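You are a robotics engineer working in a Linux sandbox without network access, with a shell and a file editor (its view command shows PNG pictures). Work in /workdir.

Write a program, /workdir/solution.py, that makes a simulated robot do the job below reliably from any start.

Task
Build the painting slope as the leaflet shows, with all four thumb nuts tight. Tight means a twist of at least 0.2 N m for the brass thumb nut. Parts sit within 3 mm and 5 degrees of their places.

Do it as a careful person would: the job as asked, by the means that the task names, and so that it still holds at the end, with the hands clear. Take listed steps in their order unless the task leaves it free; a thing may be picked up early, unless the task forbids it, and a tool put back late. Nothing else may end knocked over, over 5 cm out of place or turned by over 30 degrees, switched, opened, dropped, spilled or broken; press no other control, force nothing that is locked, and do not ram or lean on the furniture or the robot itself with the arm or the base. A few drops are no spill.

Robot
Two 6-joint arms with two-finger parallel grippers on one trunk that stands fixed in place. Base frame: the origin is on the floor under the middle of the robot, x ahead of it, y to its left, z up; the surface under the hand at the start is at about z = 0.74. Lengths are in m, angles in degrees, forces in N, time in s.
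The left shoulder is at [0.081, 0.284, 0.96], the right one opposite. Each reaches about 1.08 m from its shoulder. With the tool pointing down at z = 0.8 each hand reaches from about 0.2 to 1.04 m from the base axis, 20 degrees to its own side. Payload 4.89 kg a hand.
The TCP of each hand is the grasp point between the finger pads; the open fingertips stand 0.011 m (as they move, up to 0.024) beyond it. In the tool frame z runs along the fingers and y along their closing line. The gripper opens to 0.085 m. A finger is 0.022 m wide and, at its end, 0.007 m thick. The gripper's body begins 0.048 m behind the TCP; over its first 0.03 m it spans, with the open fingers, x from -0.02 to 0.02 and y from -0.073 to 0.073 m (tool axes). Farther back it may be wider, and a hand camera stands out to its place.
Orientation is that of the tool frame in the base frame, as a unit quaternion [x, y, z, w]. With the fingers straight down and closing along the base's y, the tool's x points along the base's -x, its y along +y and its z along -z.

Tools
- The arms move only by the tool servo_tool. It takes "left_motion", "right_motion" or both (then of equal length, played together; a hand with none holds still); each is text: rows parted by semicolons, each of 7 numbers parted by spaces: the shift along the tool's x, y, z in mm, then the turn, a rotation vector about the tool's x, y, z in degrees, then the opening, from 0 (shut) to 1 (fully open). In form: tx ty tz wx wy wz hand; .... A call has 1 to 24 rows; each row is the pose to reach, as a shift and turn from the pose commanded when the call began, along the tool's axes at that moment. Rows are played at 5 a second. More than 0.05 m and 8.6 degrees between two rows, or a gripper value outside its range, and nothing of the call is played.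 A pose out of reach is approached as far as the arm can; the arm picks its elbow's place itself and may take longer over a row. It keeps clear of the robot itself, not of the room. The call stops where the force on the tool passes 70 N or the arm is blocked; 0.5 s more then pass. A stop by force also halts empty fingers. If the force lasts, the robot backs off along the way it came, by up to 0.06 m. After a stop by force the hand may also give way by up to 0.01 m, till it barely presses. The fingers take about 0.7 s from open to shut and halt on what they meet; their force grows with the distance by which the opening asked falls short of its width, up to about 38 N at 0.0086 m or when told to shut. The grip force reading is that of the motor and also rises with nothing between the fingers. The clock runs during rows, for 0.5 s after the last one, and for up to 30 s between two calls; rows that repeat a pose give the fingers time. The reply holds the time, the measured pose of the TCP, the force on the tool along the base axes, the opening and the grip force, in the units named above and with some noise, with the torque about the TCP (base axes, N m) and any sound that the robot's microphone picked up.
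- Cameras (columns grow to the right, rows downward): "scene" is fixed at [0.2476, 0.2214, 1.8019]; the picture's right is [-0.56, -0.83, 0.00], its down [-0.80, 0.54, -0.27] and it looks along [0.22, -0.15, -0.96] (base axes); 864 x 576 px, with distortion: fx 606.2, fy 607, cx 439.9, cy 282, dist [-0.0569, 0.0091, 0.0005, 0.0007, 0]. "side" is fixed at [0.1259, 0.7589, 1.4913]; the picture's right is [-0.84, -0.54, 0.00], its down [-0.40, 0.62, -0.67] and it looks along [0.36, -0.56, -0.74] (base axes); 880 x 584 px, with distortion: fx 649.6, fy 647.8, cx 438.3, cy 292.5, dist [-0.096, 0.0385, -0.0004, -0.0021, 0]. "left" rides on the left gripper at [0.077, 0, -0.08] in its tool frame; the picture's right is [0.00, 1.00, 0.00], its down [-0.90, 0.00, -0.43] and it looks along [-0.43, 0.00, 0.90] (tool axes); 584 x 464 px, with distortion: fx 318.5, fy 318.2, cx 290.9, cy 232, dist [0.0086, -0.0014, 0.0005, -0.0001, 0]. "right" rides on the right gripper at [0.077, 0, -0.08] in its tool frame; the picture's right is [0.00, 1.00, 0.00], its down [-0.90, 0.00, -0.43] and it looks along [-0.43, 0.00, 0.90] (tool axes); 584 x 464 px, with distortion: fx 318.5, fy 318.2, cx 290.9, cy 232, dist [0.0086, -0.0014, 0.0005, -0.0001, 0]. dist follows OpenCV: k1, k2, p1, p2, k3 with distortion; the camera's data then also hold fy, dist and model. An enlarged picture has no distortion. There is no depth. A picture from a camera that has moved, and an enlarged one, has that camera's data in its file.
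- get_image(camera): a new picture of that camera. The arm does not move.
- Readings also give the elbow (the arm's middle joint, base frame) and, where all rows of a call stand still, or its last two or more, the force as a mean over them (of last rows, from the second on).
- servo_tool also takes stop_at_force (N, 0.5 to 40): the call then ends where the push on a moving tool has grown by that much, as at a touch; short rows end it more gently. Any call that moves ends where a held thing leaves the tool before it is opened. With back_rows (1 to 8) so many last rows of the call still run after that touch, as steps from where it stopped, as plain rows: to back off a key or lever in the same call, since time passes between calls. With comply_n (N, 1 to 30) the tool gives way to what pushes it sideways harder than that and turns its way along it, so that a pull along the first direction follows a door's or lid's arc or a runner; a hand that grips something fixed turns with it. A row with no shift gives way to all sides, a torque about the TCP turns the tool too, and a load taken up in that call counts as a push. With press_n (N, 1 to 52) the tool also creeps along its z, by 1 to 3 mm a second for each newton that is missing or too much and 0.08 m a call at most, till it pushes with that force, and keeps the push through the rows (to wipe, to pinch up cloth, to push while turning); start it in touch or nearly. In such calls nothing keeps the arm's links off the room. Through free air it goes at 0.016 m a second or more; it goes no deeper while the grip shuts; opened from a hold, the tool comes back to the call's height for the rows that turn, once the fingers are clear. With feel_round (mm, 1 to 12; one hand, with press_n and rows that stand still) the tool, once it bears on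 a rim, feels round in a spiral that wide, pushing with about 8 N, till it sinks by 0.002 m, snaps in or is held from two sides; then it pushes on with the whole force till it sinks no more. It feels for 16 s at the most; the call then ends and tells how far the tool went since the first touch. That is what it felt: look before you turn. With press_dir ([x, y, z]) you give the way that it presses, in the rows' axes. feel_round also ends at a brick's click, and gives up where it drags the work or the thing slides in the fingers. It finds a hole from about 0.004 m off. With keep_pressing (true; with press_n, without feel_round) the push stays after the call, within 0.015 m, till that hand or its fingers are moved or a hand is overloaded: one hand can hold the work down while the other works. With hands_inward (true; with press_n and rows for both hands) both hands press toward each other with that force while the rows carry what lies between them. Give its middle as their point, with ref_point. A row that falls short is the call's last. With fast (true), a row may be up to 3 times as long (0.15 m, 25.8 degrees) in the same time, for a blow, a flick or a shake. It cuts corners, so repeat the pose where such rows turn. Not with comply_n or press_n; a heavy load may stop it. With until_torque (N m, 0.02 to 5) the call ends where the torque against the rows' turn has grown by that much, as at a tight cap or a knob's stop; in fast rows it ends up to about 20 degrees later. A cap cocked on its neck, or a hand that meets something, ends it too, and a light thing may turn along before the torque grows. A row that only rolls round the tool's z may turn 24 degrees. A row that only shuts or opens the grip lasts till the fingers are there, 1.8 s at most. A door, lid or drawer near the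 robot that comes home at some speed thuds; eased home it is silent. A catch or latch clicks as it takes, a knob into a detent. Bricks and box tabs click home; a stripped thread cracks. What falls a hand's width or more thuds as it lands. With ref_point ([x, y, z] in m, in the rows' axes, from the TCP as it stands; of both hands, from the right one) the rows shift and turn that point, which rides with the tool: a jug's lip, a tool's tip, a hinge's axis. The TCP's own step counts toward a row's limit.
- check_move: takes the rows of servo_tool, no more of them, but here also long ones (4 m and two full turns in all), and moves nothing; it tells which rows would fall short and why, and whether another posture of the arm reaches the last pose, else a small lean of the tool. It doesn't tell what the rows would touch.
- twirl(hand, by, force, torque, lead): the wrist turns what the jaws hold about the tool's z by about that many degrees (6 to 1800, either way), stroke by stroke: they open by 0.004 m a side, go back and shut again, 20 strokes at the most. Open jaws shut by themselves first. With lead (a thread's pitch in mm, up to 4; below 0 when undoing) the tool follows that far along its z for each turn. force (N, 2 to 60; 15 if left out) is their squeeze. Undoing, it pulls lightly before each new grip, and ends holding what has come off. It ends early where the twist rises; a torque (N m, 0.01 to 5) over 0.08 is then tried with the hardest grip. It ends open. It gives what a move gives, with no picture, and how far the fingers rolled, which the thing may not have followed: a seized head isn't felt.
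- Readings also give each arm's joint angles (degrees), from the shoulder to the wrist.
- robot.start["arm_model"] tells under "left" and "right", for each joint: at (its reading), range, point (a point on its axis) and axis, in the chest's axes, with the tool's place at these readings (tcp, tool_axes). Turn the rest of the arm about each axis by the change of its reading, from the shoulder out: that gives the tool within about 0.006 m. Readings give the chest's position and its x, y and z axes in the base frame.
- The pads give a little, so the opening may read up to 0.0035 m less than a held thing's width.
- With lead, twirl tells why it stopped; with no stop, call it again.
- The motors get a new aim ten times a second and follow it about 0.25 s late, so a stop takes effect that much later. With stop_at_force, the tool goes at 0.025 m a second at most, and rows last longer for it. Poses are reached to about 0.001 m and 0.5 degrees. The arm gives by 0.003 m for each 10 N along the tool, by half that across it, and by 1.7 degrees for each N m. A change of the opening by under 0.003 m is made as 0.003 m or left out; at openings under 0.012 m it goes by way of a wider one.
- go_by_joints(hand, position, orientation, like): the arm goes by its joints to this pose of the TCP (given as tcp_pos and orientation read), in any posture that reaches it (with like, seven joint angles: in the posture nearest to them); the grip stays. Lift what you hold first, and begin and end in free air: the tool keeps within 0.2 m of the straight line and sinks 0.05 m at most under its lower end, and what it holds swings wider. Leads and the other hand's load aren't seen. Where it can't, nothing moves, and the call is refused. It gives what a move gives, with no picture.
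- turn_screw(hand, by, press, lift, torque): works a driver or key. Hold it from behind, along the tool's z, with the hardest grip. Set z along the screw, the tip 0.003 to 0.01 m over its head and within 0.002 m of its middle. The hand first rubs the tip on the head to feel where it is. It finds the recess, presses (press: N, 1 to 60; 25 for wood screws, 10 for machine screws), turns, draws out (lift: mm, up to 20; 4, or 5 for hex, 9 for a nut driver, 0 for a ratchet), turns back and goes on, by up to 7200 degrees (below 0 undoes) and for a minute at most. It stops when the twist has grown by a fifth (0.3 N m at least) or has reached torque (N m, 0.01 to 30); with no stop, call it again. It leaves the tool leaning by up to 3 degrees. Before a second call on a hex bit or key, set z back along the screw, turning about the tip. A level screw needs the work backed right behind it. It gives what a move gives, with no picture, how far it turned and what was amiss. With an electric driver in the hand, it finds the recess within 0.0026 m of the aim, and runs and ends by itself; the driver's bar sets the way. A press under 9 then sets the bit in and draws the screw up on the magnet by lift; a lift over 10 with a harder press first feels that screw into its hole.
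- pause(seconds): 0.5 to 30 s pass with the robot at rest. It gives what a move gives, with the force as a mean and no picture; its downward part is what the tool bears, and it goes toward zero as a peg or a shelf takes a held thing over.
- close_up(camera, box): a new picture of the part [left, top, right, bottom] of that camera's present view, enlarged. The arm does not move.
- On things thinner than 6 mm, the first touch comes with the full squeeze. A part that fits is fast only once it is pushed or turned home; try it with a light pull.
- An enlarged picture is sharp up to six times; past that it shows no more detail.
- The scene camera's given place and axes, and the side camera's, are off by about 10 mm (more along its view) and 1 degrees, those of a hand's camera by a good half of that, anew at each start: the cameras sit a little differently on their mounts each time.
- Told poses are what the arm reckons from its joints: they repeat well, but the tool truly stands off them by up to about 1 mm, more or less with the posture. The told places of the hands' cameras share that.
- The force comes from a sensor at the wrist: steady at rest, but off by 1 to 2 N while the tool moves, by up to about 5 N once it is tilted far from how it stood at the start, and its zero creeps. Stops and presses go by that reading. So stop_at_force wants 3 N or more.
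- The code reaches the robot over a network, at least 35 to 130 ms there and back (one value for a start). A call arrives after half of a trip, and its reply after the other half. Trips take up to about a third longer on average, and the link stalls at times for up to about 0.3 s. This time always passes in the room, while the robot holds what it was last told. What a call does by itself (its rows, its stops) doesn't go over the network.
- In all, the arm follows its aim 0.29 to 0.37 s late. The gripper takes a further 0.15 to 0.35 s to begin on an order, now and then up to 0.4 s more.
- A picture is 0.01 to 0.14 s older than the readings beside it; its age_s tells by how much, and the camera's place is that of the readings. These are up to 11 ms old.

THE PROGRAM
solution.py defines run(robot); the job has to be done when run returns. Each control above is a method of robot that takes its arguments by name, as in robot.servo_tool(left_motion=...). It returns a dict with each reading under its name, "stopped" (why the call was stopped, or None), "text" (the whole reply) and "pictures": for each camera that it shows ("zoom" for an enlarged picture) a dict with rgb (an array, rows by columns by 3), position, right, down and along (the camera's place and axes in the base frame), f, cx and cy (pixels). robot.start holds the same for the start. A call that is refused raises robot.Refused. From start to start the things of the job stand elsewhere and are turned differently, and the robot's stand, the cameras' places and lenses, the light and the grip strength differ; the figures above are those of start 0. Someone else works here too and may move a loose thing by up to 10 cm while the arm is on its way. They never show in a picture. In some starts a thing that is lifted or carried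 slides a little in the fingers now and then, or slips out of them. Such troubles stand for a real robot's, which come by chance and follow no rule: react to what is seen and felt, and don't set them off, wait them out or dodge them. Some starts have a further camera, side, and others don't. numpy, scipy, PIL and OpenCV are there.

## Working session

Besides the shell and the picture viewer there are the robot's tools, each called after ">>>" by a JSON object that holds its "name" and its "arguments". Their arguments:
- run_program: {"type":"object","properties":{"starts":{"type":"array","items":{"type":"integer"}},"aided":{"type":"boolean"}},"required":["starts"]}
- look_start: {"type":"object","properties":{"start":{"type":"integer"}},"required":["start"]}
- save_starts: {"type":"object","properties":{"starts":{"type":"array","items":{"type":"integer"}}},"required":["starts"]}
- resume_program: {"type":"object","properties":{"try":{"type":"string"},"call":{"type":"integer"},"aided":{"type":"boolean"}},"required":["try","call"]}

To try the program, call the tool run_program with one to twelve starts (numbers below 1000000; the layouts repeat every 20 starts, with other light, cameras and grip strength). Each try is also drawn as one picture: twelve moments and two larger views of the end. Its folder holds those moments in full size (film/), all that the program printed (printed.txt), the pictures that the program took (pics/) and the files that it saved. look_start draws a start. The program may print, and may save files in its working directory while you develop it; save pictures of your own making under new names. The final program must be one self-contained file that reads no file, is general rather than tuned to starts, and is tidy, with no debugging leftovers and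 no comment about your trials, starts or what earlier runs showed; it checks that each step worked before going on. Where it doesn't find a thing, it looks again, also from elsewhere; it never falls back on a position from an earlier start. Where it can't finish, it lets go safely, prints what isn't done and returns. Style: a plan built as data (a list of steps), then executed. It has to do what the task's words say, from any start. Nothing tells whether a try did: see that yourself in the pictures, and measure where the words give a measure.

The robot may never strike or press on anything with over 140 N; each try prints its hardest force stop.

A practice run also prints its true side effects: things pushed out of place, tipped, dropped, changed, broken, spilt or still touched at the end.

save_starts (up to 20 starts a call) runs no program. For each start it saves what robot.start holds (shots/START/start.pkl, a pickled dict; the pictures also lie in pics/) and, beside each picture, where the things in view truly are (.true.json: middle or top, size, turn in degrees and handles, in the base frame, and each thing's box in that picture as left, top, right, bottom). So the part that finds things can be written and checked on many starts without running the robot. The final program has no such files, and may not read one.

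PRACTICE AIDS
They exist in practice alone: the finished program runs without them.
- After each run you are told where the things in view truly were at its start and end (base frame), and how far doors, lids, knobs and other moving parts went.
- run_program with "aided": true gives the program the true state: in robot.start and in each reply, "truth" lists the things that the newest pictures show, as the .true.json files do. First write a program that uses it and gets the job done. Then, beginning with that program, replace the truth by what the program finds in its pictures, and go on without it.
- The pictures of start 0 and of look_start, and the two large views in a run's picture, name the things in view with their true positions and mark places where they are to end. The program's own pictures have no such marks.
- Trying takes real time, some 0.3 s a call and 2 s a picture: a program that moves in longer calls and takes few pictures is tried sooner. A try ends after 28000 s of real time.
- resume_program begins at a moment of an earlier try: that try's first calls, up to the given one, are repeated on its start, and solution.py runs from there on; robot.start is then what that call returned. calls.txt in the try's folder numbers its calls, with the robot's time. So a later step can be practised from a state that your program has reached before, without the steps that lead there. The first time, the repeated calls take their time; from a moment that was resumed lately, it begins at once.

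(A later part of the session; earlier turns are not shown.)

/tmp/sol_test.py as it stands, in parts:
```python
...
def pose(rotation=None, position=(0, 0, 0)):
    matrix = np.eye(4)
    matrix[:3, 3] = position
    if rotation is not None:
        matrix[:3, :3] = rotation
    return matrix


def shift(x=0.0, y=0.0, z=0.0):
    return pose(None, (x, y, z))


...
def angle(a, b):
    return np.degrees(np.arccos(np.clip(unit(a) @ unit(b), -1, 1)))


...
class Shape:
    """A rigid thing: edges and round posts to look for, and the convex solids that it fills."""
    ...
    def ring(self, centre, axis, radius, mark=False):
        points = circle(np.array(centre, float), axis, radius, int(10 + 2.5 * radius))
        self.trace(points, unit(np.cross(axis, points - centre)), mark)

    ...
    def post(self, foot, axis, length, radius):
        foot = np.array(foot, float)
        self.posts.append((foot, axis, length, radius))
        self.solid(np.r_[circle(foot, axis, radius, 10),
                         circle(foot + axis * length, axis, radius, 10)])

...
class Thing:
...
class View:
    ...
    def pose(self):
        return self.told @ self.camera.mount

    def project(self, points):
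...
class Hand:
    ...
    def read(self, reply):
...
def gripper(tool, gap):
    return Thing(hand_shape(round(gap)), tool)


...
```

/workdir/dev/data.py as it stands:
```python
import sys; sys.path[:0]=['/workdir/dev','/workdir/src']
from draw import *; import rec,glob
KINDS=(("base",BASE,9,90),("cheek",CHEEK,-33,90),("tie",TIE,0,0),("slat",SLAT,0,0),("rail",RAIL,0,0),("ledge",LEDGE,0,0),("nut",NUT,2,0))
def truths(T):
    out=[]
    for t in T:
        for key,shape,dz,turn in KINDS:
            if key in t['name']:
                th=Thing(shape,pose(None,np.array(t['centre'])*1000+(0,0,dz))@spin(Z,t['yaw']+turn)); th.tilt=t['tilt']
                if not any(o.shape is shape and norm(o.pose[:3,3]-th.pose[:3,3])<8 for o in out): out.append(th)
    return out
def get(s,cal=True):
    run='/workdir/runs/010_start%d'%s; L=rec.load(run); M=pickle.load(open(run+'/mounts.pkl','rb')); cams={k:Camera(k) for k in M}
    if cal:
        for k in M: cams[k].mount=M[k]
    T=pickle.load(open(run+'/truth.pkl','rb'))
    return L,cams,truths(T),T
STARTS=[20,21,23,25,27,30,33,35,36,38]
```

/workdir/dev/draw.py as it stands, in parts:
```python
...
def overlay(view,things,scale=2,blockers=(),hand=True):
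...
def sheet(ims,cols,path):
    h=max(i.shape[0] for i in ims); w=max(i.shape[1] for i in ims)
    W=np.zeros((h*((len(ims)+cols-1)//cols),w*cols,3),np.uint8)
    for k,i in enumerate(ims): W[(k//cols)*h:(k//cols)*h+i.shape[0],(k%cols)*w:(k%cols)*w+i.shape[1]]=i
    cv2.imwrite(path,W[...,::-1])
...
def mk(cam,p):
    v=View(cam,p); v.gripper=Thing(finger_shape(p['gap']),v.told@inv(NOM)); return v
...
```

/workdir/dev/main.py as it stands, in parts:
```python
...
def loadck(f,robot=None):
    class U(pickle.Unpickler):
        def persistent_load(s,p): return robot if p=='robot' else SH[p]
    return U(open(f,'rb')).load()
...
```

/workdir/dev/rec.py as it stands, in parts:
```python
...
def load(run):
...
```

>>> {"name": "resume_program", "arguments": {"try": "015_start13", "call": 354, "aided": true}}

```text
start 13: the program ran to its end; ended at 1037 s after 86 calls; force stops 0; side effects: sl nut00 is still touched; picture: runs/020_start13/film.png
truly, at the start (base frame, m): slope base middle [0.659, -0.057, 0.758], turned 20.0 degrees; sloping cheek middle [0.6, -0.22, 0.793], turned -90.0 degrees; sloping cheek middle [0.6, -0.275, 0.793], turned -90.0 degrees; notched tie bar middle [0.6, -0.325, 0.761], turned 0.0 degrees; beech slat middle [0.59, 0.118, 0.753], turned 0.0 degrees; beech slat middle [0.664, 0.359, 0.744], turned -179.0 degrees; beech slat middle [0.498, 0.2, 0.753], turned -5.0 degrees; beech slat middle [0.59, 0.265, 0.753], turned 0.0 degrees; beech slat middle [0.59, 0.314, 0.753], turned 0.0 degrees; thick ledge middle [0.465, -0.045, 0.761], turned -90.0 degrees; thin rail middle [0.412, -0.045, 0.755], turned -90.0 degrees; brass thumb nut middle [0.45, -0.38, 0.756], turned 90.0 degrees; brass thumb nut middle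 [0.678, -0.429, 0.749], turned 19.0 degrees; brass thumb nut middle [0.568, -0.394, 0.756], turned -62.0 degrees; brass thumb nut middle [0.694, -0.37, 0.756], turned 69.0 degrees; grey drawing board middle [0.56, -0.04, 0.748], turned -90.0 degrees
truly, at the end (base frame, m): slope base middle [0.659, -0.057, 0.758], turned 20.0 degrees; sloping cheek middle [0.574, -0.088, 0.8], turned -160.0 degrees; sloping cheek middle [0.744, -0.026, 0.8], turned -160.0 degrees; notched tie bar middle [0.663, -0.07, 0.789], turned 20.0 degrees; beech slat middle [0.649, -0.031, 0.798], turned 20.0 degrees; beech slat middle [0.64, -0.006, 0.791], turned -160.0 degrees; beech slat middle [0.676, -0.105, 0.819], turned 20.0 degrees; beech slat middle [0.658, -0.056, 0.805], turned 20.0 degrees; beech slat middle [0.667, -0.08, 0.812], turned 20.0 degrees; thick ledge middle [0.631, 0.02, 0.795], turned -160.0 degrees; thin rail middle [0.686, -0.134, 0.825], turned -160.0 degrees; brass thumb nut middle [0.546, -0.011, 0.814], turned 116.0 degrees; brass thumb nut middle [0.678, -0.43, 0.749], turned 20.0 degrees; brass thumb nut middle [0.568, -0.394, 0.756], turned -62.0 degrees; brass thumb nut middle [0.694, -0.37, 0.756], turned 69.0 degrees; grey drawing board middle [0.56, -0.04, 0.748], turned -90.0 degrees
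yaw [122.0]
tighten
2 {} T 0.18 0.0252 j 73.1  yaw [121.0]
2 {} T 0.23 0.0252 j 74.8  yaw [121.0]
2 {} T 0.26 0.0257 j 77.0  yaw [120.0]
2 {} T 0.23 0.0257 j 79.1  yaw [120.0]
2 {} T 0.21 0.0257 j 80.8  yaw [120.0]
2 {} T 0.19 0.0259 j 83.2  yaw [120.0]
2 {} T 0.17 0.0259 j 85.0  yaw [120.0]
2 {} T 0.14 0.0259 j 87.3  yaw [119.0]
2 {} T 0.14 0.0259 j 89.1  yaw [119.0]
2 {} T 0.11 0.0259 j 91.2  yaw [119.0]
2 {} T 0.11 0.0259 j 93.0  yaw [119.0]
2 {} T 0.07 0.0257 j 95.1  yaw [119.0]
2 {} T 0.06 0.0257 j 97.1  yaw [119.0]
2 {} T 0.0 0.0257 j 99.2  yaw [119.0]
2 {} T 0.05 0.0252 j 101.1  yaw [119.0]
2 {} T 0.12 0.0252 j 103.2  yaw [119.0]
2 {} T 0.17 0.0252 j 105.0  yaw [119.0]
2 {} T 0.26 0.0252 j 106.8  yaw [119.0]
2 {} T 0.28 0.0257 j 108.8  yaw [119.0]
2 {} T 0.23 0.0257 j 110.8  yaw [118.0]
2 {} T 0.2 0.0257 j 113.2  yaw [118.0]
2 {} T 0.19 0.0259 j 115.0  yaw [118.0]
2 {} T 0.19 0.0259 j 117.1  yaw [118.0]
2 {} T 0.15 0.0259 j 118.9  yaw [118.0]
2 {} T 0.14 0.0259 j 120.9  yaw [118.0]
2 {} T 0.1 0.0259 j 123.0  yaw [118.0]
2 {} T 0.09 0.0259 j 125.0  yaw [118.0]
2 {} T 0.07 0.0257 j 127.1  yaw [118.0]
2 {} T 0.05 0.0257 j 129.1  yaw [118.0]
2 {} T 0.0 0.0257 j 131.1  yaw [118.0]
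2 {} T 0.06 0.0252 j 133.0  yaw [118.0]
2 {} T 0.13 0.0252 j 134.8  yaw [118.0]
2 {} T 0.19 0.0252 j 136.9  yaw [117.0]
2 {} T 0.25 0.0252 j 138.7  yaw [117.0]
60 {} T 0.17 0.0252 j 138.8  yaw [117.0]
60 {} T 0.16 0.0252 j 138.9  yaw [116.0]
60 {} T 0.14 0.0252 j 139.0  yaw [116.0]
```

```bash
cd /workdir && awk '/== 8 thin/{p=1} p' runs/015_start3/out.txt | cut -c1-170 | head -120
```

```text
== 8 thin rail call 295  real 573 cpu 67
inspected right thin rail 0.94 [362.05   5.57 755.54] [ 0.37  0.21 -0.33] 1.04
grasp right 453.15 True 36 [-10.     0.    24.65   0.     0.     0.  ] 90.07 1.04
again 0.9 0.89 [-0.   -0.11 -0.2  -0.05 -0.04  0.02]
gap 24.0 24 [-0.18 -0.06  0.53]
held 0.91 0.83 [-0.52 -0.19 -0.7   0.16 -0.94 -0.09] 24.0 98
held 0.92 0.94 [ 0.01  0.14 -0.7  -0.02  0.87  0.02] 24.0 101
work 0.83 0.76 [ 0.38 -0.51  1.18 -0.35 -0.02  0.23]
off [-0.54  1.2  -1.79 -0.03  0.38  0.02]
held 0.87 0.89 [ 0.04  0.06  0.09 -0.05  0.06  0.03] 24.0 100
work 0.81 0.69 [ 0.08  0.19 -0.12  0.01  0.    0.01]
off [ 0.25  0.41  0.17 -0.09  0.43  0.05]
down [ 0.66 -0.1  23.91 -0.04 -0.4   0.05] [-0.2  0.   0.8]
down [-1.03  1.65 16.98 -0.19 -2.23  0.17] [-0.24 -0.41  6.79]
seated 0.51 0.28 [-0.49 -1.44  7.18  1.06 -1.95 -0.21]
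thin rail: the part is not right in its place
== 8 thin rail call 322 lost real 646 cpu 71
work found 0.81 [ 0.32  0.36  0.06  0.01 -0.15 -0.01]
  loose thick ledge [415.25   5.44 760.12] 0.74 90.0
  loose nut [ 630.73 -314.58  756.27] 1.2 0.01
  loose nut [ 681.68 -346.15  756.62] 1.4 0.0
  loose nut [ 533.55 -357.82  756.77] 2.88 -92.25
  loose nut [ 400.91 -329.56  757.16] 4.81 -80.03
  loose thin rail [617.88 -61.93 838.2 ] 6.92 -170.16
  stays cheek 1 0.76 413
  stays cheek 2 0.7 395
  stays tie bar 0.9 47
  stays slat 1 0.88 598
  stays slat 2 0.92 580
  stays slat 3 0.87 626
  stays slat 4 0.89 622
  stays slat 5 0.92 626
== 8 thin rail call 357  real 705 cpu 91
seated 0.56 0.29 [-0.57 -0.88  9.6   0.72 -4.05  0.14]
seated 0.53 0.54 [ 0.53 -1.4   5.91  0.63 -1.86 -0.41]
inspected left thick ledge 0.92 [415.57   5.45 761.57] [0.32 0.01 1.45] 0.53
inspected left thick ledge 0.93 [415.67   5.6  761.42] [ 0.1   0.14 -0.15] 0.43
inspected left thick ledge 0.94 [415.67   5.49 761.24] [-0.   -0.1  -0.18] 0.4
inspected left thick ledge 0.92 [415.64   5.34 761.23] [-0.02 -0.15 -0.01] 0.42
inspected left thick ledge 0.93 [415.54   5.48 761.41] [-0.1   0.13  0.18] 0.43
inspected left thick ledge 0.93 [415.52   5.47 761.35] [-0.02 -0.01 -0.06] 0.43
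inspected left thick ledge 0.93 [415.64   5.48 761.3 ] [ 0.12  0.01 -0.05] 0.35
inspected left thick ledge 0.93 [415.63   5.51 761.32] [-0.01  0.04  0.02] 0.41
thin rail: no thin rail could be taken the right way
== 8 thin rail call 404 lost real 768 cpu 97
work found 0.82 [ 0.05  0.36 -0.27  0.09 -0.11 -0.01]
  loose nut [ 630.42 -314.57  756.52] 0.78 0.01
  loose nut [ 681.3  -346.33  756.77] 0.91 0.0
  loose nut [ 533.37 -357.76  756.84] 3.04 -92.25
  loose nut [ 400.5  -329.48  756.95] 1.51 -79.99
  loose thick ledge [414.8    5.33 761.73] 0.7 -89.96
  loose thin rail [617.13 -62.15 838.18] 7.09 -170.22
  stays cheek 1 0.81 388
  stays cheek 2 0.72 364
  stays tie bar 0.93 50
  stays slat 1 0.91 577
  stays slat 2 0.95 554
  stays slat 3 0.89 625
  stays slat 4 0.91 616
  stays slat 5 0.92 621
== 8 thin rail call 441  real 829 cpu 117
seated 0.49 0.37 [-0.4  -0.75  8.26  0.36 -0.26 -0.81]
inspected left thick ledge 0.93 [415.61   5.32 761.32] [ 0.81 -0.01 -0.41] 0.45
inspected left thick ledge 0.92 [415.64   5.57 761.64] [0.03 0.25 0.32] 0.53
inspected left thick ledge 0.91 [415.74   5.51 761.14] [ 0.1  -0.06 -0.5 ] 0.38
inspected left thick ledge 0.9 [415.83   5.53 761.19] [0.08 0.01 0.05] 0.4
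inspected left thick ledge 0.93 [415.77   5.44 761.4 ] [-0.05 -0.09  0.21] 0.39
inspected left thick ledge 0.93 [415.68   5.35 761.27] [-0.09 -0.09 -0.12] 0.29
inspected left thick ledge 0.92 [415.62   5.46 761.41] [-0.06  0.12  0.14] 0.45
inspected left thick ledge 0.93 [415.62   5.32 761.21] [-0.   -0.14 -0.2 ] 0.42
thin rail: no thin rail could be taken the right way
== 8 thin rail call 479 lost real 877 cpu 122
work found 0.81 [-0.12  0.32 -0.55  0.06  0.06 -0.03]
  loose nut [ 630.83 -314.36  756.78] 1.72 0.01
  loose nut [ 681.58 -345.79  757.22] 1.81 -0.0
  loose nut [ 533.56 -357.67  755.94] 1.93 -92.27
  loose nut [ 400.77 -329.06  757.48] 3.67 -79.98
  loose thick ledge [415.36   5.45 760.31] 0.5 -89.93
  loose thin rail [617.8  -61.75 837.49] 7.11 -170.16
  stays cheek 1 0.8 410
  stays cheek 2 0.74 402
  stays tie bar 0.94 54
  stays slat 1 0.88 597
  stays slat 2 0.92 578
  stays slat 3 0.87 626
  stays slat 4 0.89 621
  stays slat 5 0.91 626
== 8 thin rail call 518  real 939 cpu 141
seated 0.53 0.51 [ 0.67 -1.43  6.52  0.34 -2.18 -0.33]
inspected left thick ledge 0.93 [415.67   5.34 761.26] [ 0.31 -0.11  0.95] 0.46
inspected left thick ledge 0.93 [415.64   5.39 761.02] [-0.03  0.04 -0.24] 0.44
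inspected left thick ledge 0.93 [415.62   5.46 761.27] [-0.02  0.07  0.25] 0.44
inspected left thick ledge 0.92 [415.61   5.42 761.32] [-0.01 -0.04  0.05] 0.46
inspected left thick ledge 0.91 [415.56   5.55 761.55] [-0.05  0.13  0.23] 0.41
inspected left thick ledge 0.91 [415.57   5.45 761.42] [ 0.01 -0.1  -0.13] 0.38
inspected left thick ledge 0.94 [415.76   5.17 760.72] [ 0.19 -0.29 -0.7 ] 0.42
inspected left thick ledge 0.93 [415.42   5.33 761.54] [-0.34  0.17  0.82] 0.45
thin rail: no thin rail could be taken the right way
== 8 thin rail call 558 lost real 987 cpu 146
work found 0.82 [-0.1   0.33 -0.21  0.   -0.06 -0.01]
  loose nut [ 630.44 -314.8   755.99] 1.78 -0.01
  loose nut [ 681.44 -346.4   756.3 ] 1.15 0.0
  loose nut [ 533.41 -357.54  756.39] 0.32 -92.29
  loose nut [ 400.37 -329.61  756.49] 1.19 -80.01
  loose thick ledge [414.9    5.37 761.67] 0.84 -90.0
  loose thin rail [617.14 -62.14 838.09] 7.02 9.74
  stays cheek 1 0.8 388
  stays cheek 2 0.71 425
  stays tie bar 0.91 127
  stays slat 1 0.91 579
  stays slat 2 0.95 554
  stays slat 3 0.91 625
  stays slat 4 0.92 616
  stays slat 5 0.91 619
== 8 thin rail call 595  real 1044 cpu 164
seated 0.51 0.39 [-0.4  -0.6   8.87  0.17 -0.33 -0.76]
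inspected left thick ledge 0.91 [415.68   5.48 761.8 ] [0.78 0.1  0.13] 0.49
inspected left thick ledge 0.92 [415.72   5.45 761.52] [ 0.04 -0.03 -0.28] 0.53
inspected left thick ledge 0.93 [415.74   5.43 761.45] [ 0.02 -0.02 -0.07] 0.48
inspected left thick ledge 0.91 [415.58   5.34 761.08] [-0.15 -0.09 -0.37] 0.42
```

```bash
cd /workdir && cut -c1-170 runs/015_start15/out.txt | grep -v "stays\|loose" | tail -60; grep -n "other arm" runs/015_start15/calls.log | cut -c1-400
```

```text
work found 0.78 [-0.72 -0.08 -0.31  0.   -0.16  0.03]
== 2 tie bar call 148  real 279 cpu 50
inspected right tie bar 0.88 [ 372.47 -330.61  745.91] [ 0.5  -0.03  1.14] 88.78
grasp right 1295.59 False 36.0 [-72.    22.15  -0.   -90.    -0.    -0.  ] -85.15 1.23
again 0.86 0.82 [-0.   -0.05  0.05  0.05  0.01  0.03]
gap 24.0 24.0 [0.65 0.46 0.66]
held 0.88 1.0 [ 0.33 -0.37  0.44  0.12 -0.4   0.38] 24.0 85
held 0.89 1.0 [ 0.32 -1.15 -0.28  0.12  0.12 -0.46] 24.0 87
again 0.84 0.84 [ 0.59 -1.45  0.33  0.14 -0.17 -1.16]
gap 9.9 10 [ 2.4  -0.79  0.3 ]
held 0.93 1.0 [-0.27 -0.35 -1.17  0.09 -0.94  0.12] 9.9 54
held 0.91 1.0 [ 0.49  0.23 -0.11 -0.04  0.9  -0.11] 9.9 54
work 0.86 0.88 [-0.69 -0.35 -1.19  0.06 -0.01  0.04]
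off [-0.08 -0.12  1.97 -0.14  0.94 -0.06]
held 0.89 1.0 [-0.08 -0.01  0.21 -0.    0.44 -0.02] 9.9 54
work 0.84 0.88 [-0.25 -0.11 -0.11  0.02 -0.01 -0.02]
off [-0.58  0.13  0.74  0.06  0.61 -0.04]
down [-0.85 -0.04  0.99 -0.13  0.28 -0.15] [-0.77  0.39  3.03]
down [-0.85 -0.04  0.99 -0.13  0.28 -0.15] [-0.77  0.39  3.03]
seated 0.89 1.0 [-0.27 -0.08  0.25  0.02 -0.23  0.02]
tie bar: in place
== 3 slat 1 call 186  real 356 cpu 54
inspected left slat 0.97 [593.01 416.45 752.76] [-0.68 -0.   -2.42] 0.74
grasp left 488.45 True 32 [ 10.    -0.    24.84   0.     0.   180.  ] 0.41 0.74
again 0.98 0.99 [ 0.02  0.01  0.06 -0.03  0.05  0.  ]
gap 0.0 20 [ 0.11 -0.49  2.56]
slat 1: the fingers missed the slat
== 3 slat 1 call 196 lost real 369 cpu 55
work found 0.76 [ 0.76  0.27  0.56  0.01 -0.1   0.06]
== 3 slat 1 call 234  real 433 cpu 72
inspected left slat 0.96 [593.11 367.38 753.3 ] [ 0.11 -0.11 -0.1 ] 0.73
grasp left 489.36 True 32 [-10.     0.    24.84   0.     0.     0.  ] 0.43 0.73
again 0.97 0.99 [ 0.04 -0.02 -0.07 -0.03  0.01 -0.  ]
gap 0.0 20 [-0.07 -0.27  1.88]
slat 1: the fingers missed the slat
== 3 slat 1 call 244 lost real 449 cpu 74
work found 0.75 [ 0.16  0.22  0.24 -0.02  0.03  0.03]
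== 3 slat 1 call 281  real 515 cpu 91
inspected left slat 0.95 [593.51 318.53 753.44] [ 0.3  -0.06  0.23] 0.32
grasp left 491.17 True 32 [-10.     0.    24.84   0.     0.     0.  ] 0.43 0.32
again 0.97 0.99 [-0.01 -0.03 -0.1  -0.06  0.02 -0.02]
gap 0.0 20 [-0.19 -0.15  1.27]
slat 1: the fingers missed the slat
== 3 slat 1 call 292 lost real 540 cpu 93
work found 0.79 [-0.58  0.1  -0.5  -0.21 -0.2   0.07]
== 3 slat 1 call 330  real 617 cpu 110
inspected left slat 0.96 [593.88 269.6  753.4 ] [ 0.28 -0.37  0.48] 0.47
grasp left 494.62 True 32 [-10.     0.    24.84   0.     0.     0.  ] 0.41 0.47
again 0.97 0.99 [-0.06 -0.05 -0.01 -0.1   0.    0.  ]
gap 0.0 20 [-0.15  0.04  1.94]
slat 1: the fingers missed the slat
== 3 slat 1 call 340 lost real 633 cpu 112
work found 0.77 [ 0.62  0.3   0.5  -0.06  0.    0.02]
== 3 slat 1 call 377  real 690 cpu 127
inspected left slat 0.96 [594.21 220.55 753.34] [-0.93 -0.1  -0.91] 0.52
grasp left 499.77 True 32 [-10.     0.    24.84   0.     0.     0.  ] 0.41 0.52
again 0.97 0.99 [ 0.   -0.01 -0.02  0.01 -0.03 -0.  ]
gap 0.0 20 [-0.45 -0.08  2.05]
slat 1: the fingers missed the slat
UNDONE ['slat 1']
111:111 224s(0.7) servo_tool ['left'] {} p[329.3, -304.8, 902.6] F[1.0, -0.5, 0.2] T[0.1, 0.16, 0.02] g85.2 left hand out of reach, approached as far as the arm can: row 5 (row 5: the arm would meet the other arm; short by 0.029 m and 0.0 degrees)
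115:115 226s(0.4) servo_tool ['left'] {'stop_at_force': 6} p[329.4, -304.6, 908.6] F[0.4, 0.1, 0.0] T[0.0, 0.08, 0.0] g85.2 left hand out of reach, approached as far as the arm can: row 1 (row 1: the arm would meet the other arm; short by 0.024 m and 0.0 degrees)
```

```bash
cd /workdir && cat > dev/downs.py <<'E'
import sys,glob,re
rows={}
for pat in sys.argv[1:]:
  for d in sorted(glob.glob('/workdir/runs/%s*'%pat)):
    try: L=open(d+'/out.txt').read().split('\n')
    except OSError: continue
    name=None; last=[]
    for i,l in enumerate(L):
        if l.startswith('=='): name=re.sub(r' \d$','',re.findall(r'== \d+ (.*) call',l)[0]); call=re.findall(r'call (\d+)',l)[0]
        if l.startswith('down') and not L[i-1].startswith(('down','held')) :
            j=i; seq=[]
            while j<len(L) and L[j].startswith(('down','held','seated','twirl')):
                if L[j].startswith(('down','seated')):
                    v=re.findall(r'\[(.*?)\]',L[j])[0].split(); t=L[j][0]+' '+' '.join('%.1f'%float(x) for x in v)
                    if not seq or seq[-1]!=t: seq.append(t)
                j+=1
            rows.setdefault(name,[]).append('%s@%s: '%(d[14:].replace('start',''),call)+' | '.join(seq))
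for k,v in rows.items():
    print(k,len(v))
    for x in v:
        if x.count('d ')>1 or '|' not in x or '-a' in sys.argv: print('   ',x)
E
python dev/downs.py 013 014 015
```

```text
cheek 33
    013_0@54: d 0.2 0.1 11.0 0.0 0.1 0.1
    013_0@54: d -1.3 -0.5 10.6 -0.0 0.3 -0.2
    013_0@54: d 0.8 0.2 10.9 0.1 0.2 0.1
    013_0@125: d 0.8 0.1 11.2 0.1 0.0 0.1
    013_0@125: d 0.2 -0.1 11.0 0.1 0.1 -0.3
    013_0@125: d -0.2 -0.2 11.2 -0.1 0.5 0.0
    013_15@54: d 0.3 -0.0 9.7 -0.0 -0.1 -0.0
    013_2@55: d 0.1 0.2 10.2 -0.2 -0.0 0.0
tie bar 12
slat 55
thin rail 11
    015_3@295: d 0.7 -0.1 23.9 -0.0 -0.4 0.1 | d -1.0 1.6 17.0 -0.2 -2.2 0.2 | s -0.5 -1.4 7.2 1.1 -1.9 -0.2
thick ledge 10
thumb nut 21
    015_1@673: d 0.1 -0.1 14.4 0.2 0.0 0.0 | d 0.7 -0.6 7.0 0.4 0.0 0.0 | s 0.5 0.0 0.4 0.5 0.0 0.0
    015_1@903: d -0.2 -0.3 13.1 0.2 0.0 0.0 | d 0.9 -1.2 6.1 0.3 0.0 0.0 | s 0.1 -0.5 0.1 0.4 0.0 0.0
    015_1@934: d -0.3 0.6 11.9 0.2 0.0 0.0 | d 2.2 0.2 4.5 0.1 0.0 0.0 | s 0.6 -0.0 0.4 0.8 0.0 0.0
    015_13@326: d 0.4 -0.1 6.8 0.2 0.0 0.0
    015_13@481: d -0.0 0.5 6.3 0.4 0.0 0.0
    015_13@604: d 0.4 0.3 10.8 0.5 0.0 0.0 | d 6.9 -1.3 1.0 0.6 0.0 0.0 | s 0.2 -0.6 0.4 0.7 0.0 0.0
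    015_18@435: d 0.1 -0.3 14.6 0.1 0.0 0.0 | d 0.2 -0.0 7.8 0.4 0.0 0.0 | s -0.2 -0.1 0.8 0.2 0.0 0.0
    015_2@341: d -0.2 0.2 15.5 0.2 0.0 0.0 | d -1.3 -1.4 7.9 0.5 0.0 0.0 | s -0.2 0.2 1.0 0.6 0.0 0.0
    015_2@372: d 0.5 0.1 13.6 0.1 0.0 0.0 | d 0.2 0.8 4.8 0.8 0.0 0.0 | s -0.0 -0.0 0.4 0.9 0.0 0.0
    015_2@405: d -0.3 -0.1 14.5 0.1 0.0 0.0 | d -0.5 -1.8 5.3 0.4 0.0 0.0 | s 0.3 0.4 0.4 0.5 0.0 0.0
    015_2@436: d -0.5 0.4 13.3 0.1 0.0 0.0 | d -1.1 -1.4 5.1 0.5 0.0 0.0 | s 0.3 0.0 0.3 0.8 0.0 0.0
    015_7@298: d -0.1 -0.1 15.5 0.1 0.0 0.0
    015_7@298: d -0.3 -0.4 14.8 0.5 0.0 0.0 | d 2.3 -2.5 5.3 0.4 0.0 0.0 | s -0.2 0.1 1.1 0.7 0.0 0.0
    015_7@334: d -0.0 -0.4 14.6 0.3 0.0 0.0 | d -0.2 -0.4 7.6 0.3 0.0 0.0 | s -0.2 0.2 1.1 0.5 0.0 0.0
    015_7@370: d 0.5 0.1 14.3 0.3 0.0 0.0 | d 1.0 -0.9 4.3 0.5 0.0 0.0 | s 0.2 0.4 0.6 0.6 0.0 0.0
```

```bash
cd /workdir && for s in 2 7; do awk '/== 1[0-3] thumb/{p=1} p' runs/015_start$s/out.txt | grep -v "stays\|loose\|twirl" | cut -c1-130 | head -48; done
```

```text
== 10 thumb nut 1 call 296  real 519 cpu 51
inspected right nut 0.89 [ 442.62 -348.95  755.9 ] [-0.54 -0.24 -0.18] 2.96
grasp right 302.48 True 38 [ 0.    0.   20.03  0.    0.    0.  ] 0.0 2.96
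again 0.62 0.06 [ 0.    0.   -0.02 -0.01  0.01  0.  ]
thumb nut 1: the nut is no longer where it was seen
== 10 thumb nut 1 call 303 lost real 542 cpu 58
work found 0.82 [-0.18 -0.07 -0.33  0.35  0.33  0.09]
== 10 thumb nut 1 call 341  real 615 cpu 77
inspected right nut 0.87 [ 499.62 -379.83  755.66] [-0.23 -0.11  0.44] 3.48
grasp right 318.79 True 38 [ 0.    0.   20.03  0.    0.    0.  ] -0.0 3.48
again 0.86 0.81 [-0.    0.02  0.14 -0.06  0.03 -0.  ]
gap 26.0 26 [0.64 0.16 0.2 ]
held 0.88 0.68 [-0.62  0.05  1.21  0.8  -0.61  0.  ] 26.0 67
held 0.85 0.83 [-0.25 -0.07  0.45 -0.13 -0.39 -0.  ] 26.0 67
work 0.78 0.6 [ 1.05  0.45 -0.99 -0.05 -0.23 -0.01]
off [-0.65 -0.47  2.03 -0.02 -0.12 -0.36]
held 0.9 0.87 [ 0.36  0.   -0.65 -0.07  0.32  0.  ] 26.0 67
work 0.84 0.41 [ 0.14  0.03 -0.1  -0.04 -0.02 -0.02]
off [ 0.54  0.31 -0.33 -0.04  0.16  0.16]
down [-0.16  0.2  15.47  0.19  0.    0.  ] [-0.1 -0.4  0.4]
down [-1.29 -1.4   7.87  0.48  0.    0.  ] [-0.18 -0.02  6.43]
seated 0.76 0.77 [-0.19  0.25  1.02  0.55  0.    0.  ]
thumb nut 1: in place
== 11 thumb nut 2 call 372  real 904 cpu 86
inspected right nut 0.87 [ 533.7  -326.85  755.95] [-0.41 -0.17  0.9 ] 3.03
grasp right 361.87 True 38 [ 0.    0.   20.03  0.    0.    0.  ] -0.0 3.03
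again 0.85 0.86 [-0.01  0.04  0.15 -0.08  0.01 -0.  ]
gap 26.0 26 [ 0.58 -0.47 -0.07]
held 0.88 0.7 [-0.43  0.02  0.97  0.6  -0.5  -0.  ] 26.0 67
held 0.93 0.87 [ 0.13 -0.03 -0.23 -0.06 -0.11 -0.  ] 26.0 67
work 0.81 0.74 [ 0.13  0.22  0.28  0.09 -0.13  0.13]
off [ 1.17 -1.02 -0.14 -0.08 -0.06 -0.43]
held 0.94 0.88 [ 0.21  0.02 -0.24  0.07 -0.2   0.  ] 26.0 67
work 0.81 0.7 [ 0.06  0.12 -0.11  0.01  0.02  0.02]
off [ 0.78 -0.24 -0.35 -0.03 -0.25  0.06]
held 0.95 0.88 [ 0.1   0.01 -0.11  0.16 -0.17  0.  ] 26.0 67
work 0.81 0.6 [ 0.14  0.1   0.27  0.02  0.02 -0.01]
off [ 0.74 -0.1   0.51 -0.14 -0.04  0.02]
down [ 0.45  0.09 13.61  0.11  0.    0.  ] [ 0.5 -0.6 -0.6]
down [0.25 0.76 4.81 0.76 0.   0.  ] [ 0.28 -1.15  7.09]
seated 0.79 0.85 [-0.03 -0.03  0.41  0.88  0.    0.  ]
thumb nut 2: in place
== 12 thumb nut 3 call 405  real 1186 cpu 93
inspected right nut 0.89 [ 620.78 -371.18  755.43] [-0.19  0.89  0.34] 2.8
grasp right 398.37 True 38 [ 0.    0.   20.03  0.    0.    0.  ] -0.05 2.8
again 0.81 0.77 [-0.01 -0.02  0.1  -0.04  0.01  0.  ]
gap 25.2 26 [ 0.7  -0.34  0.1 ]
held 0.89 0.68 [-0.83  0.07  1.85  0.53  0.08  0.  ] 25.2 61
== 10 thumb nut 1 call 298  real 537 cpu 53
inspected right nut 0.88 [ 498.76 -330.82  755.77] [-0.05  0.04 -0.18] 3.09
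grasp right 352.46 True 38 [  0.     0.    20.03   0.     0.   -60.  ] -0.05 3.09
again 0.8 0.85 [-0.03 -0.02  0.29 -0.2   0.07  0.  ]
gap 26.0 26 [-0.4   0.43  0.98]
held 0.91 0.77 [-0.82 -0.33  0.99 -0.12 -0.21  0.  ] 26.0 68
held 0.89 0.9 [-0.09  0.24  0.43 -0.79  0.39 -0.  ] 26.0 69
work 0.74 0.43 [ 0.56  0.03 -1.27 -0.11  0.18  0.09]
off [-0.4   0.64  1.44 -1.18  0.57 -0.15]
held 0.92 0.93 [ 0.04 -0.06 -0.26  0.19  0.66  0.  ] 26.0 70
work 0.79 0.57 [ 0.06 -0.16  0.03 -0.03  0.02 -0.04]
off [-0.22 -0.5  -0.17  0.34  0.4  -0.12]
down [-0.07 -0.12 15.51  0.12  0.    0.  ] [-0.7  0.1  0.7]
down [-0.07 -0.12 15.51  0.12  0.    0.  ] [-0.7  0.1  0.7]
down [-0.07 -0.12 15.51  0.12  0.    0.  ] [-0.7  0.1  0.7]
held 0.92 0.93 [ 0.02 -0.12 -0.15  0.56  0.23  0.  ] 26.0 71
work 0.79 0.3 [-0.    0.38  0.03 -0.01 -0.01  0.01]
off [-0.32  0.11 -0.59  0.49  0.31 -0.12]
down [-0.31 -0.36 14.8   0.47  0.    0.  ] [-0.4  0.   0.9]
down [ 2.33 -2.48  5.34  0.42  0.    0.  ] [-1.03  0.15  7.61]
seated 0.74 0.81 [-0.19  0.12  1.12  0.65  0.    0.  ]
thumb nut 1: in place
== 11 thumb nut 2 call 334  real 842 cpu 62
inspected right nut 0.9 [ 599.76 -369.34  756.14] [-3.93 -0.96  0.35] 3.02
grasp right 407.34 True 38 [ 0.    0.   20.03  0.    0.    0.  ] 0.0 3.02
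again 0.79 0.83 [ 0.03 -0.02  0.2  -0.19 -0.02 -0.  ]
gap 26.0 26 [-0.23  0.49  0.86]
held 0.89 0.77 [ 0.15 -0.82  0.53  1.87  0.23 -0.  ] 26.0 67
held 0.97 0.94 [ 0.33 -0.06 -0.49 -0.5  -0.54  0.  ] 26.0 66
work 0.89 0.7 [ 0.75  0.81 -0.45  0.04 -0.13  0.07]
off [-0.06 -0.97  0.51 -0.56 -0.24 -0.28]
held 0.97 0.95 [ 0.21 -0.   -0.22 -0.   -0.26  0.  ] 26.0 66
work 0.87 0.35 [ 0.39 -0.1   0.13 -0.01  0.03  0.06]
off [ 1.19 -0.47 -0.51  0.1  -0.52 -0.32]
held 0.95 0.95 [-0.02 -0.   -0.   -0.04  0.01  0.  ] 26.0 66
work 0.88 0.31 [-0.18  0.1   0.12  0.01  0.02 -0.  ]
off [ 0.31 -1.22  0.33 -0.3  -0.06  0.04]
held 0.95 0.94 [-0.11 -0.03  0.14 -0.11  0.05  0.  ] 26.0 67
work 0.88 0.42 [ 0.05  0.21 -0.16 -0.01  0.01 -0.03]
off [ 0.02 -0.17  0.22 -0.11  0.2   0.06]
down [-0.03 -0.44 14.62  0.33  0.    0.  ] [-0.4 -0.2  1.7]
down [-0.24 -0.41  7.61  0.29  0.    0.  ] [-1.5  -0.66  6.32]
seated 0.74 0.78 [-0.16  0.18  1.15  0.49  0.    0.  ]
thumb nut 2: in place
== 12 thumb nut 3 call 370  real 1109 cpu 69
inspected right nut 0.89 [ 738.12 -330.41  755.63] [-3.77 -0.91  0.07] 1.78
grasp right 466.55 True 38 [ 0.    0.   20.03  0.    0.    0.  ] -0.04 1.78
again 0.79 0.81 [ 0.04 -0.04  0.17 -0.01 -0.05 -0.  ]
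```

```bash
cd /workdir && cat dev/t_nut.py; cat dev/draw.py | head -60; grep -n "get_image" runs/015_start2/calls.log | awk '{print $1}' | tr '\n' ' ' | cut -c1-1500
```

```text
from data import *
from d_find import *
import itertools
SH={s.name:s for s in(BASE,LEAFLET,MAT,CHEEK,SLAT,TIE,RAIL,LEDGE,NUT)}
D=[]
for s in STARTS:
    L,cams,th,T=get(s); inv_,M=pickle.load(open('/tmp/inv%d.pkl'%s,'rb'))
    for k in M: cams[k].mount=M[k]
    for name in dict.fromkeys(q['name'] for q in L if q['name'].startswith('nut|')):
        V=[mk(cams[q['cam']],q) for q in L if q['name']==name]; n,x,y=name.split('|'); p=np.array([int(x),int(y)])
        o=min(th,key=lambda o:norm(o.pose[:2,3]-p))
        if o.tilt<2 and len(V)==2 and o.shape is NUT: D.append((o.pose,V))
print(len(D))
def shp(rt,zl,rl,rp,rh):
    shape = Shape("nut")
    shape.post((0, 0, -5), Z, 10, rp)
    shape.post((0, 0, -9), Z, 4, 8)
    for z, radius in ((5, rt), (zl, rl), (-9, 8)): shape.ring((0, 0, z), Z, radius)
    for z, radius in ((5, rh), (-9, 3.3)): shape.ring((0, 0, z), Z, radius, mark=True)
    return shape
for a in [(12.2,-4.6,12.7,12.8,2.75),(12.6,-4.6,12.7,12.8,2.75),(12.8,-4.6,12.7,12.8,2.75),(12.6,-4,12.7,12.8,2.75),(12.6,-3.4,12.7,12.8,2.75),(12.6,-5,12.7,12.8,3.2),(12.6,-4,12.7,12.8,3.2),(12.2,-4,12.7,12.8,3.2),(12.4,-4,12.7,12.8,3.0),(12.4,-5,12.9,13,3.0)]:
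    S=shp(*a); R=[]
    for P,V in D:
        f=fit(S,P,V,(1,1,1.5,4,4,1)); R.append([*(f.pose[:3,3]-P[:3,3]),angle(f.pose[:3,2],Z),f.score,f.marks])
    print(a,np.mean(R,0),np.std(R,0))
import sys; sys.path.insert(0,'/workdir/src')
from c_hand import *
import pickle
np.set_printoptions(precision=2,suppress=True,linewidth=170)
def overlay(view,things,scale=2,blockers=(),hand=True):
    im=cv2.resize(view.rgb,None,fx=scale,fy=scale,interpolation=cv2.INTER_CUBIC)
    eye=view.pose[:3,3]
    for t in things:
        P=apply(t.pose,t.shape.edges_from(apply(inv(t.pose),eye))[0])
        s=view.sees(P,[*things,*blockers])
        for q in view.project(P[s]):
            q=((q+0.5)*scale-0.5)*16
            cv2.circle(im,(int(q[0]),int(q[1])),20,(0,255,255),-1,cv2.LINE_AA,4)
    if hand and view.gripper:
        g=view.gripper; 
        k=0
        for q in view.project(apply(g.pose,g.shape.corners)):
            q=((q+0.5)*scale-0.5)*16
            cv2.circle(im,(int(q[0]),int(q[1])),40,(255,0,0),-1,cv2.LINE_AA,4)
    return im
def sheet(ims,cols,path):
    h=max(i.shape[0] for i in ims); w=max(i.shape[1] for i in ims)
    W=np.zeros((h*((len(ims)+cols-1)//cols),w*cols,3),np.uint8)
    for k,i in enumerate(ims): W[(k//cols)*h:(k//cols)*h+i.shape[0],(k%cols)*w:(k%cols)*w+i.shape[1]]=i
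    cv2.imwrite(path,W[...,::-1])
NOM=pose(np.c_[[0,1,0],[-0.90238,0,-0.43094],[-0.43094,0,0.90238]],(77,0,-80))
def mk(cam,p):
    v=View(cam,p); v.gripper=Thing(finger_shape(p['gap']),v.told@inv(NOM)); return v
def features(thing,views,blockers=()):
    """per-feature residual translation"""
    rows={}
    for v in views:
        e=find_edges(thing,v,blockers,1.5)
        if e is None: continue
        w,m=agreement(e,np.zeros(12),0.6)
        n=len(thing.shape.points)
        for i,ix in enumerate(e.index):
            if w[i]<0.1: continue
            if ix<n: key=('e',thing.shape.tags[ix]); pts=thing.shape.points[np.array(thing.shape.tags)==key[1]]; c=pts.mean(0); ring=norm(pts[0]-pts[-1])<3 and len(pts)>10
            else:
                k=int(np.argmin([norm(np.cross(e.points[i]-f,a))+abs(norm(np.cross(e.points[i]-f,a))-r)*5 for f,a,l,r in thing.shape.posts])); key=('p',k); f,a,l,r=thing.shape.posts[k]; c=f+a*((e.points[i]-f)@a); ring=True
            rad=unit(e.points[i]-c)@e.slopes[i,:3] if ring else 0
            rows.setdefault(key,[c if key[0]=='e' else thing.shape.posts[key[1]][0],ring,[]])[2].append(np.r_[e.slopes[i,:3],rad,m[i],w[i]/e.noise[i]**2])
    for key,(c,ring,R) in sorted(rows.items()):
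        R=np.array(R); A=R[:,:4]; w=R[:,5].copy()
        if len(R)<8: continue
        for it in range(5):
            H=A.T@(w[:,None]*A)+np.eye(4)*0.3; x=np.linalg.solve(H,A.T@(w*R[:,4])); w=R[:,5]/(1+((A@x-R[:,4])/0.5)**2)
        sd=np.sqrt(np.diag(inv(H)))
        print(key,'ring' if ring else 'line',c,len(R),' '.join('%5.2f'%a if s<0.15 else '    .' for a,s in zip(x,sd)))
5:5 7:7 9:9 11:11 14:14 16:16 18:18 20:20 22:22 24:24 26:26 28:28 30:30 32:32 34:34 36:36 41:41 43:43 45:45 47:47 49:49 51:51 53:53 55:55 57:57 59:59 62:62 67:67 69:69 71:71 76:76 78:78 80:80 82:82 85:85 90:90 92:92 94:94 99:99 101:101 103:103 105:105 108:108 113:113 116:116 118:118 123:123 125:125 128:128 130:130 133:133 138:138 140:140 142:142 147:147 149:149 151:151 153:153 156:156 161:161 164:164 166:166 171:171 173:173 175:175 177:177 180:180 185:185 188:188 190:190 195:195 197:197 199:199 201:201 204:204 209:209 212:212 214:214 219:219 221:221 223:223 225:225 228:228 233:233 236:236 238:238 240:240 245:245 247:247 251:251 253:253 257:257 262:262 264:264 266:266 271:271 273:273 275:275 277:277 280:280 285:285 287:287 289:289 294:294 296:296 298:298 300:300 303:303 310:310 312:312 314:314 316:316 319:319 321:321 323:323 325:325 327:327 329:329 331:331 333:333 335:335 337:337 339:339 341:341 343:343 345:345 348:348 353:353 355:355 357:357 370:370 372:372 374:374 376:376 379:379 384:384 386:386 388:388 390:390 403:403 405:405 407:407 409:409 412:412 417:417 419:419 421:421 434:434 436:436 438:438 440:440 443:443 448:448 451:451 453:453 468:468 470:470 474:474 476:476 478:478 480:480 483:483 485:485 487:487 489:489 491:491 493:493 495:495 497:497 499:499 501:501 503:503 505:505 
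```

```bash
cd /workdir && cat > /tmp/nv.py <<'E'
import sys; sys.path[:0]=['/workdir/dev','/workdir/src']
from main import *
from rec import load
from draw import *
run='/workdir/runs/015_start2'; L={q['n']:q for q in load(run)}
b,_,_=loadck(run+'/ck372.pkl'); cams={h.side:h.camera for h in b.hands}
ims=[]
for n in (374,379,384,388):
    q=L[n]; v=mk(cams[q['cam']],q)
    nuts=[np.array(t['centre'])*1000 for t in q['truth'] if 'nut' in t['name']]
    c=min(nuts,key=lambda c:norm(c-v.gripper.pose[:3,3]))
    f=fit(NUT,shift(*c)@shift(z=2),[v],(1,1,1,3,3,1)); print(n,f.pose[:3,3]-c-[0,0,2],angle(f.pose[:3,2],Z),f.score)
    p=v.project(c[None])[0].astype(int)
    for im in (cv2.resize(v.rgb,None,fx=5,fy=5,interpolation=cv2.INTER_CUBIC),overlay(v,[Thing(NUT,f.pose)],5,hand=False)):
        ims.append(im[max(0,(p[1]-48))*5:(p[1]+42)*5,max(0,(p[0]-45))*5:(p[0]+45)*5])
sheet(ims[0::2]+ims[1::2],4,'/workdir/pics/o.png')
E
python /tmp/nv.py
```

```text
374 [-0.03  0.18 -0.02] 2.1894785657084377 0.8879712185852878
379 [-0.12  0.46  0.57] 1.5076709451770356 0.8792321873777049
384 [-0.44  0.23  0.15] 1.9023784778753654 0.8929708315613687
388 [-0.29  0.14  0.  ] 0.6630080021693829 0.9441292667766624
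```

View /workdir/pics/o.png

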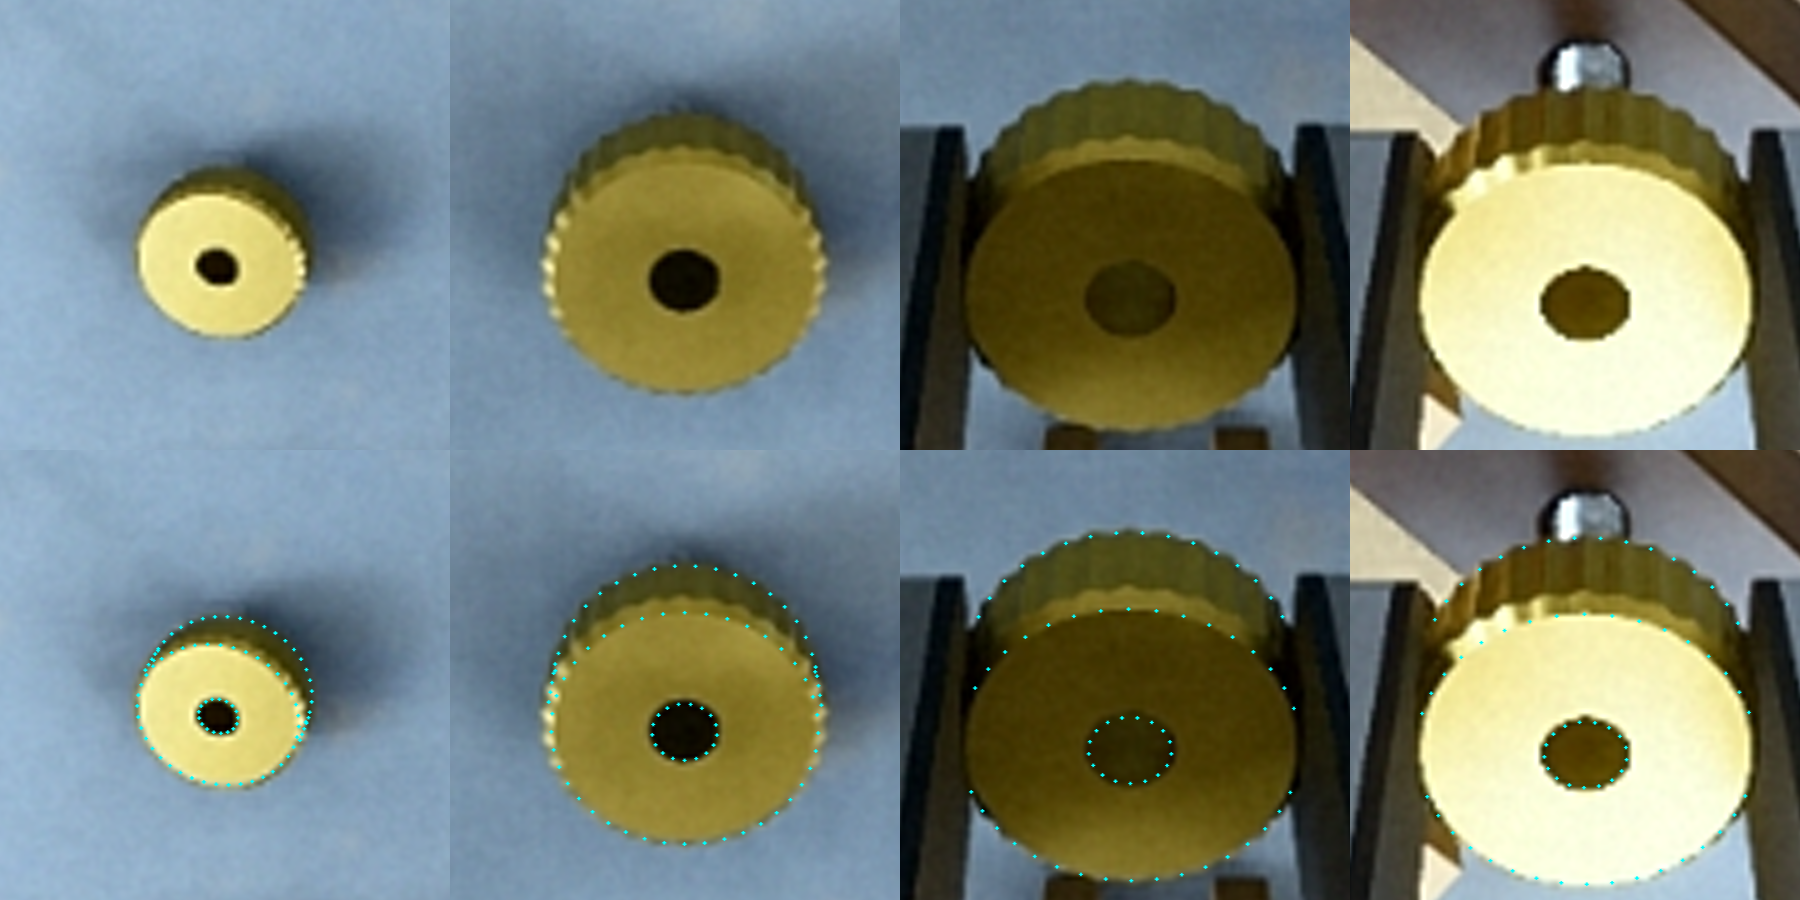

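```bash
cd /workdir && cat > dev/t_nut2.py <<'E'
import sys,glob; sys.path[:0]=['/workdir/dev','/workdir/src']
from main import *
from rec import load
from draw import *
D=[]
for run in sorted(glob.glob('/workdir/runs/015*')+glob.glob('/workdir/runs/013*')+glob.glob('/workdir/runs/014*')):
    ck=sorted(glob.glob(run+'/ck*.pkl'),key=lambda f:int(f.split('ck')[-1][:-4]))
    b,_,_=loadck(ck[-1]); cams={h.side:h.camera for h in b.hands}
    L=load(run)
    for i,q in enumerate(L[2:-1],2):
        if 'nut' in q['name'] and 30<q['gap']<41 and 24<L[i+1]['gap']<27 and L[i-1]['cam']==q['cam'] and L[i-1]['gap']>80:
            V=[mk(cams[p['cam']],p) for p in L[i-2:i+2]]
            t=min((t for t in q['truth'] if 'nut' in t['name']),key=lambda t:norm(np.array(t['centre'])*1000-V[2].gripper.pose[:3,3]))
            t2=min((t for t in L[i+1]['truth'] if 'nut' in t['name']),key=lambda t:norm(np.array(t['centre'])*1000-V[3].gripper.pose[:3,3]))
            if t['tilt']==0: D.append((np.array(t['centre'])*1000+[0,0,2],V,np.array(t2['centre'])*1000+[0,0,2]))
print(len(D))
def shp(rt,zl,rl,rp,rh,zt=5):
    shape = Shape("nut")
    shape.post((0, 0, -5), Z, 10, rp)
    shape.post((0, 0, -9), Z, 4, 8)
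    for z, radius in ((zt, rt), (zl, rl), (-9, 8)): shape.ring((0, 0, z), Z, radius)
    for z, radius in ((5, rh), (-9, 3.3)): shape.ring((0, 0, z), Z, radius, mark=True)
    return shape
for a in eval(sys.argv[1]):
    S=shp(*a); R=[]
    for c,V,c2 in D:
        f=fit(S,shift(*c),V[:3],(2,2,2,10,10,1)); Rt=V[2].gripper.pose[:3,:3]
        g=fit(S,shift(*c2),V[3:],(2,2,2,4,4,.5))
        R.append([*(f.pose[:3,3]-c)@Rt,*np.degrees(f.pose[:3,2]@Rt)[:2],f.score,*(g.pose[:3,3]-c2)@Rt,*np.degrees(g.pose[:3,2]@Rt)[:2],g.score])
    print(a,np.mean(R,0),'\n      ',np.std(R,0))
E
python dev/t_nut2.py "[(12.3,-4.2,12.7,12.8,3),(12.3,-4.2,12.7,12.8,3.25),(12.1,-4.2,12.7,12.8,3.25),(12.3,-3.6,12.7,12.8,3.25),(12.5,-4.2,12.7,12.8,3.25),(12.3,-4.8,12.7,12.8,3.25)]"
```

```text
Traceback (most recent call last):
  File "/workdir/dev/t_nut2.py", line 8, in <module>
    b,_,_=loadck(ck[-1]); cams={h.side:h.camera for h in b.hands}
                 ~~^^^^
IndexError: list index out of range
```

```bash
cd /workdir && sed -i "s/    b,_,_=loadck(ck\[-1\])/    if not ck: continue\n    b,_,_=loadck(ck[-1])/" dev/t_nut2.py && python dev/t_nut2.py "[(12.3,-4.2,12.7,12.8,3),(12.3,-4.2,12.7,12.8,3.25),(12.1,-4.2,12.7,12.8,3.25),(12.3,-3.6,12.7,12.8,3.25),(12.5,-4.2,12.7,12.8,3.25),(12.3,-4.8,12.7,12.8,3.25)]"
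```

```text
20
(12.3, -4.2, 12.7, 12.8, 3) [ 0.56 -0.34 -0.38  0.24  0.14  0.83  0.93 -0.38 -0.91 -0.   -0.66  0.91] 
       [0.57 0.51 0.58 0.55 1.   0.02 0.55 0.65 0.48 0.5  0.91 0.02]
(12.3, -4.2, 12.7, 12.8, 3.25) [ 0.56 -0.33 -0.34 -0.17  0.42  0.83  0.86 -0.38 -0.8   0.06 -0.66  0.97] 
       [0.56 0.51 0.59 0.62 1.08 0.02 0.54 0.64 0.47 0.54 0.86 0.01]
(12.1, -4.2, 12.7, 12.8, 3.25) [ 0.63 -0.33 -0.64  1.18 -0.02  0.83  0.97 -0.37 -1.04  1.17 -0.58  0.98] 
       [0.59 0.5  0.57 0.56 0.92 0.02 0.53 0.64 0.46 0.55 0.79 0.01]
(12.3, -3.6, 12.7, 12.8, 3.25) [ 0.66 -0.33 -0.35 -0.54  0.44  0.81  1.29 -0.37 -1.26 -0.29 -0.68  0.92] 
       [0.58 0.5  0.6  0.69 1.15 0.02 0.58 0.64 0.4  0.54 0.88 0.02]
(12.5, -4.2, 12.7, 12.8, 3.25) [ 0.38 -0.33  0.05 -0.96  0.42  0.83  0.76 -0.38 -0.58 -1.   -0.66  0.94] 
       [0.55 0.49 0.59 0.94 1.65 0.02 0.54 0.63 0.47 0.55 0.94 0.02]
(12.3, -4.8, 12.7, 12.8, 3.25) [ 0.43 -0.33 -0.35  0.57  0.2   0.84  0.11 -0.4   0.02  0.81 -0.61  0.98] 
       [0.55 0.51 0.57 0.81 1.29 0.03 0.54 0.64 0.48 0.54 0.81 0.01]
```

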